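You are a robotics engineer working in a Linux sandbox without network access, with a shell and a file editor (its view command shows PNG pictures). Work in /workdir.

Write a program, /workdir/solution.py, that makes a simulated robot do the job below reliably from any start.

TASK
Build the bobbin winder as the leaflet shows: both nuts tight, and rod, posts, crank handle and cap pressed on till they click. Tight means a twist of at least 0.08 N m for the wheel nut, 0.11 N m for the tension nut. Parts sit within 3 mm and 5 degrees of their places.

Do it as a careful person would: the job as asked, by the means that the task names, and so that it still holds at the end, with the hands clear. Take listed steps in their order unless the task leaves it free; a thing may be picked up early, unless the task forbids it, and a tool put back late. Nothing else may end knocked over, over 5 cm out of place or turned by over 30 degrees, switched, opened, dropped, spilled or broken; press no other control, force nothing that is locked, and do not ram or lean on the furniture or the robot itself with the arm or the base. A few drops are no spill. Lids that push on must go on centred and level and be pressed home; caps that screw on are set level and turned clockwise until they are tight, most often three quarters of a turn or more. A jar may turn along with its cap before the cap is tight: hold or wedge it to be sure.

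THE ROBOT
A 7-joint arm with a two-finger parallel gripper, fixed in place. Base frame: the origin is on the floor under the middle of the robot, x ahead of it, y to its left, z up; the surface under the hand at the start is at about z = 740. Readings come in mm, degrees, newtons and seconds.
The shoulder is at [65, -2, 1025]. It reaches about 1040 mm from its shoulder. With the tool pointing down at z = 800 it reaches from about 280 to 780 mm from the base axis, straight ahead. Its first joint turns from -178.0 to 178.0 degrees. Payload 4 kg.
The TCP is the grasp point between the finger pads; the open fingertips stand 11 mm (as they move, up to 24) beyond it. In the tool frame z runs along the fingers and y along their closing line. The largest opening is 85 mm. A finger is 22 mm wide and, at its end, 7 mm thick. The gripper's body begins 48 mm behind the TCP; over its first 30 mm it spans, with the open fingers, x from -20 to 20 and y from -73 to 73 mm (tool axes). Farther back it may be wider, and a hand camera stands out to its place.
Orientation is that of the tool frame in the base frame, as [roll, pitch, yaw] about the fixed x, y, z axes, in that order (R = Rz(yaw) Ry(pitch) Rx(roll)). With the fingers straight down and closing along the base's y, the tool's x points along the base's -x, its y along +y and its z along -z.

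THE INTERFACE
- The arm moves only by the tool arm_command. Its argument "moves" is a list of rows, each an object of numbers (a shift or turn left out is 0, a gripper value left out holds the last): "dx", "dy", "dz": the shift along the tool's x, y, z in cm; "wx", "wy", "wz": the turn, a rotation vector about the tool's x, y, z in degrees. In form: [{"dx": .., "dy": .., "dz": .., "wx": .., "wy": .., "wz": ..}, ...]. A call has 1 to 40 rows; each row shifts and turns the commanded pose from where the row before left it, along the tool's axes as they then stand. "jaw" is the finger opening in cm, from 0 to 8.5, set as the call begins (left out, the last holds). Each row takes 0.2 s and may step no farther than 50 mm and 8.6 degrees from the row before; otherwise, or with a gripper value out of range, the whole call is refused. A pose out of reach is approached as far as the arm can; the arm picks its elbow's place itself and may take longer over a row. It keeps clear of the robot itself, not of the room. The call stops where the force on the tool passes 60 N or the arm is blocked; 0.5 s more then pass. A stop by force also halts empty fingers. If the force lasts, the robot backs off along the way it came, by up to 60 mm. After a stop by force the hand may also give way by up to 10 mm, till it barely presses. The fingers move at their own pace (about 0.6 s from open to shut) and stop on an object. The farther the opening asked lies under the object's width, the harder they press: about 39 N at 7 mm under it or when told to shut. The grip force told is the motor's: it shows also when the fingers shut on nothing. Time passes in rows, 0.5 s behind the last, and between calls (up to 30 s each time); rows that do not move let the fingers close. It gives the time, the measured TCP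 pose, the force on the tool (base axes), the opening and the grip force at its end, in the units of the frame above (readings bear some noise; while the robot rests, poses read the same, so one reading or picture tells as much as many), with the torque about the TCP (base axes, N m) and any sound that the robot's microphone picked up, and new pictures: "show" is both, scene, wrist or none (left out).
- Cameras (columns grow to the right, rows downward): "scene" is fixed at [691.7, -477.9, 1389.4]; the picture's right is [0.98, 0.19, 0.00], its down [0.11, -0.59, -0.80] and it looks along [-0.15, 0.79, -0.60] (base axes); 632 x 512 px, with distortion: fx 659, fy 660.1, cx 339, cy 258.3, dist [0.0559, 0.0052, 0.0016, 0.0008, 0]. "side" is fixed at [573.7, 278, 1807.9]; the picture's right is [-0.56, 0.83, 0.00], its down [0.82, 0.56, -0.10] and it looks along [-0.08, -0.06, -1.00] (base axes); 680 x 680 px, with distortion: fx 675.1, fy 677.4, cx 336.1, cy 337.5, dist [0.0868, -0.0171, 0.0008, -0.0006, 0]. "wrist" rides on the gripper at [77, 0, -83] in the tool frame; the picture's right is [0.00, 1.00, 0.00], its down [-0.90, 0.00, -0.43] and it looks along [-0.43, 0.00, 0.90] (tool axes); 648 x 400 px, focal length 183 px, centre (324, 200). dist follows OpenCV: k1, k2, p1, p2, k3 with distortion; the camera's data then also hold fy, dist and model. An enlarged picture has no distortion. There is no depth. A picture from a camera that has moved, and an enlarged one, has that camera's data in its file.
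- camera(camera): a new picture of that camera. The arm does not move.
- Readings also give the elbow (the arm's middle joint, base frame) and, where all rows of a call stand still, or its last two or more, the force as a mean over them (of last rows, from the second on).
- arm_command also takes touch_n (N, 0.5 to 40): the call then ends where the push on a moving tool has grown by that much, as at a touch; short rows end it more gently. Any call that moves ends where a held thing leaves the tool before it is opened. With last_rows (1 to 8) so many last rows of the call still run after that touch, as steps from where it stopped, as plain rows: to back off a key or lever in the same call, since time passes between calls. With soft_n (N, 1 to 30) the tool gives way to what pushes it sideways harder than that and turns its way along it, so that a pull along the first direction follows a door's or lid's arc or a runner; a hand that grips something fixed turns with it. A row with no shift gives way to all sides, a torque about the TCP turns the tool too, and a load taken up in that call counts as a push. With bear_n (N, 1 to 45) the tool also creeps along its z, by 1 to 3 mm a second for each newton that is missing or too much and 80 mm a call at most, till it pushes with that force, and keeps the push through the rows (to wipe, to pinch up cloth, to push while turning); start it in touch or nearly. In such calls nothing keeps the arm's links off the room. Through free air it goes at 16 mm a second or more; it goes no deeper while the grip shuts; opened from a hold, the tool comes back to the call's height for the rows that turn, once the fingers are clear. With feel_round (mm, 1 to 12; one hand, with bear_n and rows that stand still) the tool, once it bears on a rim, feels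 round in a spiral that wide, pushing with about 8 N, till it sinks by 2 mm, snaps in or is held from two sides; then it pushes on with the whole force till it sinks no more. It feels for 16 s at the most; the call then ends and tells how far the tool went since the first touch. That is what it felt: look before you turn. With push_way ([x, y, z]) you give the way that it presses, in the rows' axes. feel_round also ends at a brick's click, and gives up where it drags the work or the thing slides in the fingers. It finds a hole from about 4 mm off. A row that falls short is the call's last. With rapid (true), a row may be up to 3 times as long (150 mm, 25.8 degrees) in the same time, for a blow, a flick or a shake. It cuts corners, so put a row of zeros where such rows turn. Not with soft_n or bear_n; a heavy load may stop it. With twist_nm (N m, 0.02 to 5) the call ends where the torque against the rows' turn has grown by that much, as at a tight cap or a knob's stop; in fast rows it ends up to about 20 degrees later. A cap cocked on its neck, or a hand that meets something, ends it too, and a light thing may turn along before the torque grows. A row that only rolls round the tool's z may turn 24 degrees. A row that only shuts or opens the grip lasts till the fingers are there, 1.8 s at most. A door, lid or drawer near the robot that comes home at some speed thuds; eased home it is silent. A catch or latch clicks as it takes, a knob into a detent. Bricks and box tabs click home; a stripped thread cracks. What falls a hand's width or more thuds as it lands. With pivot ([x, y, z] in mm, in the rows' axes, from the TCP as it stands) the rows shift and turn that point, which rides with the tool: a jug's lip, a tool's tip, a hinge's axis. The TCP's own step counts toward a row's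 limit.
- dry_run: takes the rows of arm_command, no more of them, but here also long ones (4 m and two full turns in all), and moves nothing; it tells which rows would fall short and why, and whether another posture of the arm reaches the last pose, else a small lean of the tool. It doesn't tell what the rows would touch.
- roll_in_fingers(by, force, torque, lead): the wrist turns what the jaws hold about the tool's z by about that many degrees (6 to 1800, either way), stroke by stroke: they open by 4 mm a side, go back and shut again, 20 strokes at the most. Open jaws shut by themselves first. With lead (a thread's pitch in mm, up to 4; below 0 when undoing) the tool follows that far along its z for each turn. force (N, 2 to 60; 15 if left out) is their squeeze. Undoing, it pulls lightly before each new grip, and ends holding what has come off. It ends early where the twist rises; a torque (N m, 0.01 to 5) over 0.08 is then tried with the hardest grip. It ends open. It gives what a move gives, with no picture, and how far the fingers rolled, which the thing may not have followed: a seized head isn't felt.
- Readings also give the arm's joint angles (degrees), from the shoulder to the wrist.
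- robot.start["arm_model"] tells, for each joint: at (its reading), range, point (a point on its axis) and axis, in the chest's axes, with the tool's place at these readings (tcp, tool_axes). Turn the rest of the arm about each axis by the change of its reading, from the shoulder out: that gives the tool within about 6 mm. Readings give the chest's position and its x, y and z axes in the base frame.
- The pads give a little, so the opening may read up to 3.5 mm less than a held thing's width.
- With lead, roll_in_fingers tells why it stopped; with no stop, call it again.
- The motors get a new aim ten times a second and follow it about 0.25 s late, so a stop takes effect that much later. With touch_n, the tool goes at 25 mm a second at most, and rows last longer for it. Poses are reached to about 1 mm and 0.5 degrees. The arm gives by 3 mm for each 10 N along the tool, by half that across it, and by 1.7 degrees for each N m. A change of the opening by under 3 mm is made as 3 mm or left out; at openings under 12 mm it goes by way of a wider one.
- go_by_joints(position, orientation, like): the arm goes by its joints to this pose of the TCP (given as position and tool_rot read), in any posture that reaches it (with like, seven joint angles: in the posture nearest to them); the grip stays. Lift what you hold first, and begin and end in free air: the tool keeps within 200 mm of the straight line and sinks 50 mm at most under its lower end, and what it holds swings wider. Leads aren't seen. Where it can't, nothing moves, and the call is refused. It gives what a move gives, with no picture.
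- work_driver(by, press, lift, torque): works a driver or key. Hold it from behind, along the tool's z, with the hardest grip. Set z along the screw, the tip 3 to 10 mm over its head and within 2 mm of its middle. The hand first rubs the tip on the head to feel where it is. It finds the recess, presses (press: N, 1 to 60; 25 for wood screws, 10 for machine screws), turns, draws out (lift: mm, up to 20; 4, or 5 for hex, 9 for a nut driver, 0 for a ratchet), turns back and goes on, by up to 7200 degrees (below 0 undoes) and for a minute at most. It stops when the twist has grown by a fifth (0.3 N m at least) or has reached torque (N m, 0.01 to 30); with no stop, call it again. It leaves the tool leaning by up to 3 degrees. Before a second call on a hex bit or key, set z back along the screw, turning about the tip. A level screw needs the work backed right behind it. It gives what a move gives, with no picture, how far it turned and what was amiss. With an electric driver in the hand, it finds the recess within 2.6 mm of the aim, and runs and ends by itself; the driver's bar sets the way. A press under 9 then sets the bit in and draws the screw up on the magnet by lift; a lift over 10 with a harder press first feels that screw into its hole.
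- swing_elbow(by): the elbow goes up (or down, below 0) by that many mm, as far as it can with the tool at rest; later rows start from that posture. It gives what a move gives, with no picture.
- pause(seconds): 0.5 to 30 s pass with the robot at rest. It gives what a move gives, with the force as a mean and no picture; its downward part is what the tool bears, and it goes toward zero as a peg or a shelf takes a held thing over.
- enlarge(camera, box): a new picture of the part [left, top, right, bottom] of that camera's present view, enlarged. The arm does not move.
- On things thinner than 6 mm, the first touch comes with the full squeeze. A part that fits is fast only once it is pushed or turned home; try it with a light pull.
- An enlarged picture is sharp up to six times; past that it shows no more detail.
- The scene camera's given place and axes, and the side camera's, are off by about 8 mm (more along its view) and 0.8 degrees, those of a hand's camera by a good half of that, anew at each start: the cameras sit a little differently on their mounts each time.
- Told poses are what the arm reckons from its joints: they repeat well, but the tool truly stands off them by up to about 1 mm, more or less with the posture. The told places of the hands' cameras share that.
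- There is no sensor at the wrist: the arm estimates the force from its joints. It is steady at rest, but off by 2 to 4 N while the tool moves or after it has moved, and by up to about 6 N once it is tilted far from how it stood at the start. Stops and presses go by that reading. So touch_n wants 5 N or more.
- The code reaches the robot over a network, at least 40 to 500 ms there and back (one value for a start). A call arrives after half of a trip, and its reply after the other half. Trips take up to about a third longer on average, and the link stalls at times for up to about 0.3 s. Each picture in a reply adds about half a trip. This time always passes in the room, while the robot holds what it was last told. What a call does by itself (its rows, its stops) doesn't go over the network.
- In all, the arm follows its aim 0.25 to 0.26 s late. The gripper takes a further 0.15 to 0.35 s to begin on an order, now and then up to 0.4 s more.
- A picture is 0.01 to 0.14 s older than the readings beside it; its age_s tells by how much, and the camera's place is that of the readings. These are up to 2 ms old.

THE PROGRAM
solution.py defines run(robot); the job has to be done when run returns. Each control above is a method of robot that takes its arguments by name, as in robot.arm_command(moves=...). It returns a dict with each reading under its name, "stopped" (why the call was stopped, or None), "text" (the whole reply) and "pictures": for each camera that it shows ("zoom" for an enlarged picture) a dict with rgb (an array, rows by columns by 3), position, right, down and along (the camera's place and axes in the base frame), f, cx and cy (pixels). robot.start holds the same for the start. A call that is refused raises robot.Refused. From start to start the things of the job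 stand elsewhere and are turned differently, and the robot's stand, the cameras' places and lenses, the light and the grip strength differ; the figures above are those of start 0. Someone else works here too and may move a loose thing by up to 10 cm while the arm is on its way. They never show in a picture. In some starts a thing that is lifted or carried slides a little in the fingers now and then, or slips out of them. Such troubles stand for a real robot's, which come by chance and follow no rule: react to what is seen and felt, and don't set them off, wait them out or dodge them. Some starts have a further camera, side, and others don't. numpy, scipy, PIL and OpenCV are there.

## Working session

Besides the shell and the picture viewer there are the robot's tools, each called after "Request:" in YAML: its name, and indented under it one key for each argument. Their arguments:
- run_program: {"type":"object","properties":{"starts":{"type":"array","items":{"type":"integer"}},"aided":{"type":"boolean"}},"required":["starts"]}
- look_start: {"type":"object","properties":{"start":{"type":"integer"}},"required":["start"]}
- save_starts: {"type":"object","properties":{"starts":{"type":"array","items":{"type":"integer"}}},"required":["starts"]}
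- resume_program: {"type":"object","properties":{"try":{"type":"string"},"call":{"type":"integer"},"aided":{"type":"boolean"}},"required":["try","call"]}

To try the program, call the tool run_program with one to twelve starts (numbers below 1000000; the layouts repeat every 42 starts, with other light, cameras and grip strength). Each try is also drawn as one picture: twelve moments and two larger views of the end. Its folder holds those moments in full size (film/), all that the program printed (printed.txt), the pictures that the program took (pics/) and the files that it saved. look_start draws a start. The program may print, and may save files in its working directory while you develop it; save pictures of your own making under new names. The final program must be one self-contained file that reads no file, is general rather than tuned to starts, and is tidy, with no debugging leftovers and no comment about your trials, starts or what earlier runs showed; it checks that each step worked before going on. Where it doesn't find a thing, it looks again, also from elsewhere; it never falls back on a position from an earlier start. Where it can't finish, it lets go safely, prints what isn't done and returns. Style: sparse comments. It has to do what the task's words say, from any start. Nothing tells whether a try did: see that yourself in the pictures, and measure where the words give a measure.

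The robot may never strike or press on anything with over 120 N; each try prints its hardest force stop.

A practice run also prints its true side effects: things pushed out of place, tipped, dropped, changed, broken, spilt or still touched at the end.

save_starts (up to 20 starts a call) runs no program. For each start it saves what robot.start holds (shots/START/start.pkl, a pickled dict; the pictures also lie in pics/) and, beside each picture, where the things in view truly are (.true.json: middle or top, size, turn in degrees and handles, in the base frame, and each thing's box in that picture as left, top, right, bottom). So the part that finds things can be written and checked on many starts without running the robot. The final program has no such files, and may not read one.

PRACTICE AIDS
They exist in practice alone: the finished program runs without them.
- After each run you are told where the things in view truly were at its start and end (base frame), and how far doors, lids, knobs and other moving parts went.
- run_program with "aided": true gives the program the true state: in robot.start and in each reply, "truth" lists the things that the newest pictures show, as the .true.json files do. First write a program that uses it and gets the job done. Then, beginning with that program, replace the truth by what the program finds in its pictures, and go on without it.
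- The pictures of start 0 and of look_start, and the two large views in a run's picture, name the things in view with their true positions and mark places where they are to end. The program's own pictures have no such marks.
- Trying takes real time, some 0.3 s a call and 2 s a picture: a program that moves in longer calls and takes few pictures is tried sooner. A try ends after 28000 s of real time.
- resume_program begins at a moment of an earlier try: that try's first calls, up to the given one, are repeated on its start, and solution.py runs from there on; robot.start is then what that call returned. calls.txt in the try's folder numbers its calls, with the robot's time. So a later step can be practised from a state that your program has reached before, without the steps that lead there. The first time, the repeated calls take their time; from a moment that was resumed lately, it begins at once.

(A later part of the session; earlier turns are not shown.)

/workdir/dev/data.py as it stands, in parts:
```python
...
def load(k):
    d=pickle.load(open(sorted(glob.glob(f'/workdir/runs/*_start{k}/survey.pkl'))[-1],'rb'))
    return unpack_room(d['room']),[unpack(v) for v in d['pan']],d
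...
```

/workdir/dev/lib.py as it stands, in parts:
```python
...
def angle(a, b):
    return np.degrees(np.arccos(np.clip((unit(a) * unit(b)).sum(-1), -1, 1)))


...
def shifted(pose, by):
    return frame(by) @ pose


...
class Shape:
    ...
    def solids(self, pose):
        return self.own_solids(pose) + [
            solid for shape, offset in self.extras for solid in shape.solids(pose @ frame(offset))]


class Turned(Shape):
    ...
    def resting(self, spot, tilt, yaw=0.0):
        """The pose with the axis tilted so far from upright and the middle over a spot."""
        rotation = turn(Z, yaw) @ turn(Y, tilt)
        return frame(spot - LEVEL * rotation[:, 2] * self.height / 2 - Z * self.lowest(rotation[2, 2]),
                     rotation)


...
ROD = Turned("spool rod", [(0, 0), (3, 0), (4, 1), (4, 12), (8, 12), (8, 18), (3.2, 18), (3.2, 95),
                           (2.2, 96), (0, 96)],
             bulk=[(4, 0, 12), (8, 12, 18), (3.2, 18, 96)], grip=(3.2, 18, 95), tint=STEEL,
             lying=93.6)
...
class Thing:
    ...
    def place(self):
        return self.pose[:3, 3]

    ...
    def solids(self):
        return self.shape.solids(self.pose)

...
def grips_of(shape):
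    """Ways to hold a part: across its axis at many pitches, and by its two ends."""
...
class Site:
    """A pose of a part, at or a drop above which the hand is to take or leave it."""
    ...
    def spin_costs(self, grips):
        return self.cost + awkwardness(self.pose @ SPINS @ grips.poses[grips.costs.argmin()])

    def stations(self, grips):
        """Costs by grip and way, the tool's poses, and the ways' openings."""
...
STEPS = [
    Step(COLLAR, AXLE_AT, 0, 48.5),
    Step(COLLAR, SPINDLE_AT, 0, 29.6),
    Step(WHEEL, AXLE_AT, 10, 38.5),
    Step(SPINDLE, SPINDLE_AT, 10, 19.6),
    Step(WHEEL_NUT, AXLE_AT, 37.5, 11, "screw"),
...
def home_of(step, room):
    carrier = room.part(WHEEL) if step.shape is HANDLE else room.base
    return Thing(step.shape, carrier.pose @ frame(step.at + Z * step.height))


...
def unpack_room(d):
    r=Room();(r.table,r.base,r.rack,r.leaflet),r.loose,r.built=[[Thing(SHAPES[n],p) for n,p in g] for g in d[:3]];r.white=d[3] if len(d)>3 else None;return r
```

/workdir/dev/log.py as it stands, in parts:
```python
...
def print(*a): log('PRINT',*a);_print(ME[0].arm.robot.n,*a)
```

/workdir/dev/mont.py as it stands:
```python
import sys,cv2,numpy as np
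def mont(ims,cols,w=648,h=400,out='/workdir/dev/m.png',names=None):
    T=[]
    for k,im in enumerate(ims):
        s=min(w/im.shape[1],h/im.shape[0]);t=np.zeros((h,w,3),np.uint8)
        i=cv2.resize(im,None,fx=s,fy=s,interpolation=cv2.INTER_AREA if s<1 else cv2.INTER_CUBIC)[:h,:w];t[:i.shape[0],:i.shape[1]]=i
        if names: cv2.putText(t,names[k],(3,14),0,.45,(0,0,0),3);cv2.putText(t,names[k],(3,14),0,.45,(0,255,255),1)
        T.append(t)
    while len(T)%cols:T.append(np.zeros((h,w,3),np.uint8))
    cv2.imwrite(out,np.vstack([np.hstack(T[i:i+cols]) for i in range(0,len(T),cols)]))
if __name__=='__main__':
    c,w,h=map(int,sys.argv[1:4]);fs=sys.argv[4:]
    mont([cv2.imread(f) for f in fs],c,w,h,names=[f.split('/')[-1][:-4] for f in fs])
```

```bash
cd /workdir && cat dev/t22.py dev/t19.py dev/t20.py dev/t21.py dev/log.py dev/x2.py dev/drop.py dev/wrap.py dev/res.sh; ls /tmp/*.pkl; nproc; free -g
```

```text
from data import *
room=unpack_room(pickle.load(open('/workdir/runs/034_start17/state12.pkl','rb'))['room']);room.loose=[]
st=STEPS[12];goal=Thing(ROD,shifted(home_of(st,room).pose,Z*1.5));p=np.array([560,-100,room.table.place[2]])
th=Thing(ROD,ROD.resting(p,ROD.lying,170));S=room.solids()
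a=Site(th,S);print(th.place-p,th.axis)
for g in grips_of(ROD):
    pitch=angle(g.poses[0,:3,2],-Z)
    if 30<pitch<60:
        ca=a.stations(g)[0];cb=[Site(goal,S,0,d).stations(g)[0] for d in (0,3)]
        ok=np.isfinite(ca).any(1) if ca.size else np.zeros(len(g.costs),bool)
        tips=g.poses[:,:3,3]+g.poses[:,:3,2]*24.3;low=np.abs(tips[:,0])
        corner=np.max([np.sign(g.poses[0,0,2])*(tips+s*11*g.poses[:,:3,0])[:,0] for s in(1,-1)],0)
        print(round(pitch),np.sign(g.poses[0,0,2]),len(g.costs),ok.sum(),'corners',np.unique(corner.round(1)),'z',np.unique(tips[:,2].round())[:6])
# parts rolled up against things, in the rooms of real runs
from data import *
rng=np.random.default_rng(int(sys.argv[1]));fs=[f for f in sorted(glob.glob('/workdir/runs/03[245]*/state??.pkl'))];t0=time.time();n=0;bad=[]
while time.time()-t0<520:
    f=fs[rng.integers(len(fs))];d=pickle.load(open(f,'rb'));room=unpack_room(d['room']);st=STEPS[d['k']];sh=st.shape
    th=next((t for t in room.loose if t.shape is sh),None)
    if not th: continue
    goal=Thing(sh,shifted(home_of(st,room).pose,Z*SHORT_OF_HOME[st.finish]));S=room.solids(th,room.table)
    tilt=sh.lying if sh in(ROD,GUIDE,RED_POST,HANDLE,SPINDLE) else 0 if sh in (WHEEL,DISC,SEAT) else rng.choice([0,90,180])
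    p=th.middle+(goal.place-th.middle)*rng.random()**2+rng.normal(0,20,3);p[2]=room.floor(p);yaw=rng.random()*360;way=turn(Z,yaw)[:,1]
    def gap(p,yaw):
        P=carry(sh.resting(p,tilt,yaw),sh.skin(3))+.6*Z;return min(s.distance(P).min() for s in S)
    if gap(p,yaw)<=0 or room.table.inset(p)<15: continue
    for i in range(int(rng.exponential(50))):
        for dy in (0,2,-2,5,-5):
            q=p+way*1.5;q[2]=room.floor(q)
            if q[2]<=p[2] and gap(q,yaw+dy)>0 and room.table.inset(q)>10: p=q;yaw+=dy;break
        else: break
    if gap(p,yaw)<=0: continue
    th.pose=p0=sh.resting(p,tilt,yaw);n+=1
    for m in range(4):
        pl=plan_part(room,th,goal,(st.rise-SHORT_OF_HOME[st.finish])/3,m)
        if not pl or pl.goal is goal: break
        th.pose=pl.goal.pose
    if not pl or pl.goal is not goal:
        P=carry(p0,sh.skin(3))+.6*Z+Z
        near=[(o.shape.name.split()[-1],round(g)) for o in [room.base,room.rack,room.leaflet]+room.built+room.loose if o is not th for g in [min(s.distance(P).min() for s in o.solids())] if g<14]
        print(sh.name,tilt,'z%d r%d m%d'%(p[2],norm(p[:2]),m),near,flush=True);bad.append((f,p0))
print(n,len(bad));pickle.dump(bad,open('/tmp/bad%s.pkl'%sys.argv[1],'wb'))
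from data import *
if sys.argv[1]=='a':
    R={}
    for f in sorted(glob.glob('/workdir/runs/03[245]*/state00.pkl')):
        for t in unpack_room(pickle.load(open(f,'rb'))['room']).loose:
            if t.lies: R.setdefault(t.shape.name,[]).append(round(norm(t.middle[:2])))
    for k,v in R.items(): print(k,sorted(v))
    print('far',sorted(round(norm(t['centre'][:2])) for k in range(20) for t in truth(k) if t['name'] in('crank handle',)))
    print('all',sorted((round(norm(t['centre'][:2])),t['name'][-5:]) for k in range(20) for t in truth(k))[-12:])
room=unpack_room(pickle.load(open('/workdir/runs/034_start17/state05.pkl','rb'))['room']);room.loose=[];room.leaflet=None
for st in ([STEPS[5]] if sys.argv[1]=='a' else [STEPS[10]]):
    sh=st.shape;goal=Thing(sh,shifted(home_of(st,room).pose,Z*1.5))
    for r in (800,850,900):
        out=''
        for yaw in range(0,181,20):
            p=turn(Z,-38)@[r,0,0]+Z*room.table.place[2];th=Thing(sh,sh.resting(p,90,yaw-38));room.loose=[th]
            pl=plan_part(room,th,goal,3.5,0);out+=' %.0f'%pl.cost if pl else ' -'
        print(sh.name,r,out,flush=True)
import traceback
LOG=[];NPIC=[0];ME=[None]
def log(*a):
    s=' '.join(('%.2f'%x if isinstance(x,(float,np.floating)) else str(x)) for x in a)
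    with open('log.txt','a') as f: f.write('%d %.0f %s\n'%(ME[0].arm.robot.n,ME[0].arm.robot.t,s))
def dbg(views,things,tag):
    ims=[]
    for v in views:
        k=300/len(v.rgb);im=cv2.resize(v.rgb[:,:,::-1],(300,300),interpolation=cv2.INTER_CUBIC if k>1 else cv2.INTER_AREA);im=np.clip(im*(210/max(np.percentile(im,97),30)),0,255).astype('uint8')
        for t,c in zip(things,((0,255,0),(0,0,255))):
            for u in Trace(t.shape,t.pose,v,step=float(round(t.shape.reach/6))).pixels: cv2.circle(im,tuple(int(round(((x+.5)*k-.5)*16)) for x in u),10,c,-1,cv2.LINE_AA,4)
        ims.append(im)
    cv2.imwrite('d%04d_%s.jpg'%(ME[0].arm.robot.n,tag),np.hstack(ims))
class Counted:
    def __init__(s,r,n=0): s.r=r;s.n=n;s.t=r.start.get('t',0);s.start=r.start;s.Refused=r.Refused
    def __getattr__(s,k):
        def f(**kw):
            s.n+=1;r=getattr(s.r,k)(**kw);s.t=r.get('t',s.t)
            h=[l for l in r['text'].split('\n') if l.startswith('heard') or 'out of reach' in l]
            if k=='roll_in_fingers': log('   roll',kw,r.get('fingers rolled'),np.array(r['position']),r['joint angles'][6],r['stopped'],h)
            elif r['stopped'] or h: log('   stop',k,(r['stopped'] or '').split(';')[0].replace('the force on the tool changed by as much as was asked','touch'),h,np.array(r.get('ft_force')))
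            return r
        return f
def hook(cls,name,after=None,before=None):
    old=getattr(cls,name)
    def f(s,*a,**k):
        b=before(s,*a,**k) if before else None
        r=old(s,*a,**k)
        if after: after(s,r,b,*a,**k)
        return r
    setattr(cls,name,f)
GS=[]
_gi=Guess.__init__
def gi(s,shape,pose,views,*a,**k): _gi(s,shape,pose,views,*a,**k);GS.append((s,views));del GS[:-40]
Guess.__init__=gi
def gbest(shape): return max((g for g in GS if g[0].shape is shape and g[1] is GS[-1][1]),key=lambda g:g[0].score)
_ins=Scout.inspect
def ins(s,t,*a):
    m=t.middle
    try: return _ins(s,t,*a)
    finally:
        c=[g for g in GS if g[0].pose is t.pose] or [g for g in GS[-1:] if g[0].shape is t.shape]
        if c: g,v=c[0];log(' inspect',t.shape.name,g.middle.round(),'moved',g.middle-m,'tilt',round(angle(g.axis,Z)),'a',g.agreement);dbg(v,[g],'see')
hook(Scout,'examine',lambda s,r,b,sp:log('examine',sp.mean(0).round(),len(sp),[(t.shape.name,round(angle(t.axis,Z)),round(float(t.agreement),2)) for t in s.room.loose[b:]]),lambda s,sp:len(s.room.loose))
Scout.inspect=ins
hook(Handler,'take',lambda s,r,b,t,p:log('  took',s.width,s.arm.opening,s.arm.squeeze),lambda s,t,p:log('  plan',p.cost,'tilts',round(angle(p.take.pose[:3,2],-Z)),round(angle(p.leave.pose[:3,2],-Z)),'w',p.width,p.take.opening,p.leave.opening,'drop',p.take.drop,p.leave.drop,'held',(inv(p.leave.pose)@p.goal.pose)[:3,3],'q',posture(p.take.pose).round(),posture(p.leave.pose).round()))
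def rg(s,r,b,*a):
    T=s.arm.pose;sh=s.held.shape;mid=lambda p:carry(p,Z*sh.height/2);G=[g for g,v in GS if v is GS[-1][1]];v=GS[-1][1]
    f=lambda g:'%s %.1fdeg s%d a%.2f%s'%(mid(inv(T)@g.pose)-mid(b),np.degrees(np.cross(b[:3,2],(inv(T)@g.pose)[:3,2])[1]),g.score,g.agreement,' SLID'*int(norm(g.pose-G[0].pose)>.3 and norm(T@s.held.pose-g.pose)<1e-3))
    log('  held',' | '.join(map(f,G)));dbg(v,[Thing(sh,T@s.held.pose)],'held');HELD[s.arm.robot.n]=(sh.name,b,s.held.pose,s.arm.opening,s.first_fit);pickle.dump(HELD,open('held.pkl','wb'))
HELD={}
hook(Handler,'gauge',rg,lambda s,*a:s.held.pose)
hook(Handler,'gauge_by_touch',lambda s,r,b,e:log('  bytouch',e,r))
hook(Scout,'refit_base',lambda s,r,b:log('  refit'))
_mb=Room.move_base
def mb(s,p): log('  base',carry(p-s.base.pose,AXLE_AT),carry(p-s.base.pose,ROD_AT));_mb(s,p)
Room.move_base=mb
_ag=agreement;AG=[0]
def agreement(*a): AG[0]=_ag(*a);return AG[0]
hook(Scout,'glance_at_base',lambda s,r,b:log('  glance',AG[0]))
hook(Handler,'lower',lambda s,r,b,p,*a:log('  lower',a,s.arm.pose[:3,3]-p[:3,3],'F',s.arm.force-b),lambda s,*a:s.arm.force)
def ck(s,r,b,t,*a,**k): g,v=gbest(t.shape);log(' check',t.shape.name,r,g.place-t.place,'a',g.agreement,*(['yaw',wrap(bearing(g.pose[:3,0])-bearing(s.room.base.pose[:3,0]))] if t.shape is WHEEL else []));dbg(v,[g],'check')
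hook(Handler,'check',ck)
hook(Scout,'search',lambda s,r,b,*a,**k:log('survey missing',[x.name for x in s.missing()],[(t.shape.name,round(angle(t.axis,Z))) for t in s.room.loose if t.axis[2]<.9],'cpu',time.process_time()))
def state(s,step):
    k=[x is step for x in STEPS].index(True);a=s.arm;log('STEP',k,step.shape.name,'cpu',time.process_time())
    pickle.dump(dict(room=pack_room(s.room),mount=a.mount,aim=a.aim,k=k,n=a.robot.n),open('state%02d%s.pkl'%(k,'_%d'%a.robot.n if os.path.exists('state%02d.pkl'%k) else ''),'wb'))
hook(Builder,'do',None,state)
def pan(s,r,b,*a):
    if DUMP: pickle.dump(dict(room=pack_room(s.room),mount=s.arm.mount,pan=[pack(v) for v in r]),open('survey%d.pkl'%s.arm.robot.n,'wb'))
DUMP=True
hook(Scout,'panoramas',pan)
def resumed(robot,path):
    d=pickle.load(open('/workdir/runs/'+path,'rb'));robot=Counted(robot,d['n']);robot.start=robot.arm_command(moves=[{}],show='wrist')
    s=ME[0]=Builder(robot);s.room=unpack_room(d['room']);s.arm.mount=d['mount'];s.arm.aim=d['aim'];s.to_do=STEPS[d['k']:];return s,d['k']
_print=print
def print(*a): log('PRINT',*a);_print(ME[0].arm.robot.n,*a)
def run(robot):
    s=ME[0]=Builder(Counted(robot))
    try: s.build()
    except Exception: log(traceback.format_exc());print(traceback.format_exc()[-200:])
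RNG=[None];PEND=[False];NDROP=[0]
def arm_drop(s,r,b,t,p):
    if RNG[0] is None: RNG[0]=np.random.default_rng(int(abs(s.room.base.place).sum()*100))
    PEND[0]=RNG[0].random()<.3
hook(Handler,'take',arm_drop)
_gl=Arm.glide
def gl(s,poses,**o):
    if PEND[0] and ME[0].held and norm((poses[-1]-s.aim)[:2,3])>60:
        PEND[0]=False;k=int(RNG[0].random()*(len(poses)-3))
        if k: _gl(s,poses[:k])
        log('DROP',ME[0].held.shape.name,carry(s.pose,ME[0].held.middle).round(),k,len(poses))
        s.follow(poses[k:k+3],jaw=(s.opening+8)/10);s.rest();ME[0].held=None;raise Setback('test drop')
    return _gl(s,poses,**o)
Arm.glide=gl
_p2=print
def print(*a): (log('PRINT',*a) if 'test drop' in a[0] else _p2(*a))
import pickle,time,sys,os
np.set_printoptions(precision=2,suppress=True,linewidth=200)
def pack(v): return dict(png=cv2.imencode('.png',v.rgb)[1],pose=v.pose,focal=v.focal,centre=v.centre,blinds=[(b.pose,b.half) for b in v.blinds])
def unpack(d): return View(cv2.imdecode(d['png'],1),d['pose'],d['focal'],d['centre'],[Solid(*b) for b in d['blinds']])
SHAPES={s.name:s for s in KIT+[BASE,RACK,TABLE,LEAFLET]}
def pack_room(r): return [[(t.shape.name,t.pose) for t in g] for g in ([r.table,r.base,r.rack,r.leaflet],r.loose,r.built)]+[r.white]
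def unpack_room(d):
    r=Room();(r.table,r.base,r.rack,r.leaflet),r.loose,r.built=[[Thing(SHAPES[n],p) for n,p in g] for g in d[:3]];r.white=d[3] if len(d)>3 else None;return r
#!/bin/bash
# res.sh RUN K [extra python]: builds a resume program and prints the call number
cd /workdir
cat > dev/x3.py <<F
def run(robot):
    s,k=resumed(robot,'$1/state$2.pkl')
    try:
        $3
        for st in STEPS[k:${4:-19}]: s.persist(s.do,st)
    except Exception: log(traceback.format_exc());print(traceback.format_exc()[-200:])
F
python3 dev/build.py dev/wrap.py dev/log.py dev/x3.py
python3 -c "import pickle;print(pickle.load(open('runs/$1/state$2.pkl','rb'))['n'])"
/tmp/bad1.pkl
/tmp/bad2.pkl
/tmp/found0.pkl
/tmp/found1.pkl
/tmp/found10.pkl
/tmp/found12.pkl
/tmp/found16.pkl
/tmp/found17.pkl
/tmp/found18.pkl
/tmp/found2.pkl
/tmp/found3.pkl
/tmp/found4.pkl
/tmp/found5.pkl
/tmp/found7.pkl
/tmp/room0.pkl
/tmp/room1.pkl
/tmp/room10.pkl
/tmp/room12.pkl
/tmp/room16.pkl
/tmp/room17.pkl
/tmp/room18.pkl
/tmp/room2.pkl
/tmp/room3.pkl
/tmp/room4.pkl
/tmp/room5.pkl
/tmp/room7.pkl
2
               total        used        free      shared  buff/cache   available
Mem:               3           0           3           0           0           3
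Swap:              0           0           0cat: dev/t21.py: No such file or directory
```

```bash
cd /workdir/dev && cat data.py && cat > t22.py <<'E'
from data import *
room=unpack_room(pickle.load(open('/workdir/runs/034_start17/state12.pkl','rb'))['room']);room.loose=[]
st=STEPS[12];goal=Thing(ROD,shifted(home_of(st,room).pose,Z*1.5));p=np.array([560,-100,room.table.place[2]])
th=Thing(ROD,ROD.resting(p,ROD.lying,170));S=room.solids()
a=Site(th,S);print(th.place-p,th.axis)
def cnt(site,g):
    if not np.isfinite(site.spin_costs(g)).any(): return np.zeros(len(g.costs),bool)
    return np.isfinite(site.stations(g)[0]).any(1)
for g in grips_of(ROD):
    pitch=angle(g.poses[0,:3,2],-Z)
    if 30<pitch<80:
        ok=cnt(a,g);okb=cnt(Site(goal,S,0,0),g)
        tips=g.poses[:,:3,3]+g.poses[:,:3,2]*24.3
        corner=np.max([np.sign(g.poses[0,0,2])*(tips+s*11*g.poses[:,:3,0])[:,0] for s in(1,-1)],0)
        print(round(pitch),np.sign(g.poses[0,0,2]),len(g.costs),ok.sum(),okb.sum(),(ok&okb).sum(),'corners',np.unique(corner.round(1)),'z',np.unique(tips[:,2].round())[:6])
E
OMP_NUM_THREADS=1 python3 t22.py
```

```text
from lib import *
from mont import mont
import json,glob
STARTS=[0,1,2,3,4,5,7,10,12,16,17,18]
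def load(k):
    d=pickle.load(open(sorted(glob.glob(f'/workdir/runs/*_start{k}/survey.pkl'))[-1],'rb'))
    return unpack_room(d['room']),[unpack(v) for v in d['pan']],d
def truth(k):
    t=json.load(open(glob.glob(f'/workdir/shots/{k}/pics/000_s*.true.json')[-1]));return t['things'] if isinstance(t,dict) else t
def draw(sh,T,v,step=1.5,k=1,solids=()):
    im=cv2.resize(v.rgb[:,:,::-1],None,fx=k,fy=k,interpolation=cv2.INTER_CUBIC);im=np.clip(im*(200/np.percentile(im,97)),0,255).astype('uint8')
    if sh:
      for u in Trace(sh,T,v,solids,step=step).pixels: cv2.circle(im,tuple(int(round(((x+.5)*k-.5)*16)) for x in u),10,(0,255,0),-1,cv2.LINE_AA,4)
    return im
def furnished(k):
    room,V,d=load(k);W=[v.shrunk(4) for v in V];f=f'/tmp/room{k}.pkl'
    if os.path.exists(f): return unpack_room(pickle.load(open(f,'rb'))),V,W
    room.leaflet=find_leaflet(room.table,W);room.fit_furniture(W);pickle.dump(pack_room(room),open(f,'wb'));return room,V,W
class Run:
    def __init__(s,name):
        s.d='/workdir/runs/'+name;calls=[l.split() for l in open(s.d+'/calls.txt') if l[0].isdigit()]
        ns=[int(c[0]) for c in calls if c[3] in('camera','enlarge')]
        fs=sorted((f for f in glob.glob(s.d+'/pics/*.png') if '/000_' not in f),key=lambda f:int(f.split('/')[-1].split('_')[0]))
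        s.pic=dict(zip(ns[::-1],fs[::-1]));s.log=[l for l in open(s.d+'/log.txt') if l[0].isdigit()]
        s.states=sorted((pickle.load(open(f,'rb')) for f in glob.glob(s.d+'/state*.pkl')),key=lambda d:d['n']);assert len(ns)>=len(fs)-1,(len(ns),len(fs))
    def state(s,n): return [d for d in s.states if d['n']<n][-1]
    def view(s,n,opening=85):
        f=s.pic[n];j=json.load(open(f[:-3]+'json'));told=camera_pose(j);tool=told@inv(LENS)
        v=View(cv2.imread(f)[:,:,::-1].copy(),told@s.states[0]['mount'],j['f'],(j['cx']-.5,j['cy']-.5),hand_solids(tool,opening));v.tool=tool;return v
[47.18 -8.32  9.16] [-0.98  0.17 -0.06]
31 -1.0 29 0 29 0 corners [6.5 9.5] z [22. 26. 31. 36. 41. 46.]
37 -1.0 29 0 29 0 corners [6.5 9.5] z [22. 26. 31. 36. 41. 46.]
45 -1.0 28 0 28 0 corners [6.5 9.5] z [22. 26. 31. 36. 41. 46.]
78 1.0 43 0 0 0 corners [4.4 6.4 9.4] z [31. 36. 41. 46. 51. 55.]
53 -1.0 29 0 28 0 corners [6.5 9.5] z [22. 26. 31. 36. 41. 46.]
66 1.0 40 0 0 0 corners [4.4 6.4 9.4] z [26. 31. 36. 41. 46. 51.]
66 -1.0 40 0 0 0 corners [4.4 6.4 9.4] z [26. 31. 36. 41. 46. 51.]
53 1.0 29 0 28 0 corners [6.5 9.5] z [22. 26. 31. 36. 41. 46.]
78 -1.0 43 0 0 0 corners [4.4 6.4 9.4] z [31. 36. 41. 46. 51. 55.]
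45 1.0 28 0 28 0 corners [6.5 9.5] z [22. 26. 31. 36. 41. 46.]
37 1.0 29 0 29 0 corners [6.5 9.5] z [22. 26. 31. 36. 41. 46.]
31 1.0 29 0 29 0 corners [6.5 9.5] z [22. 26. 31. 36. 41. 46.]
```

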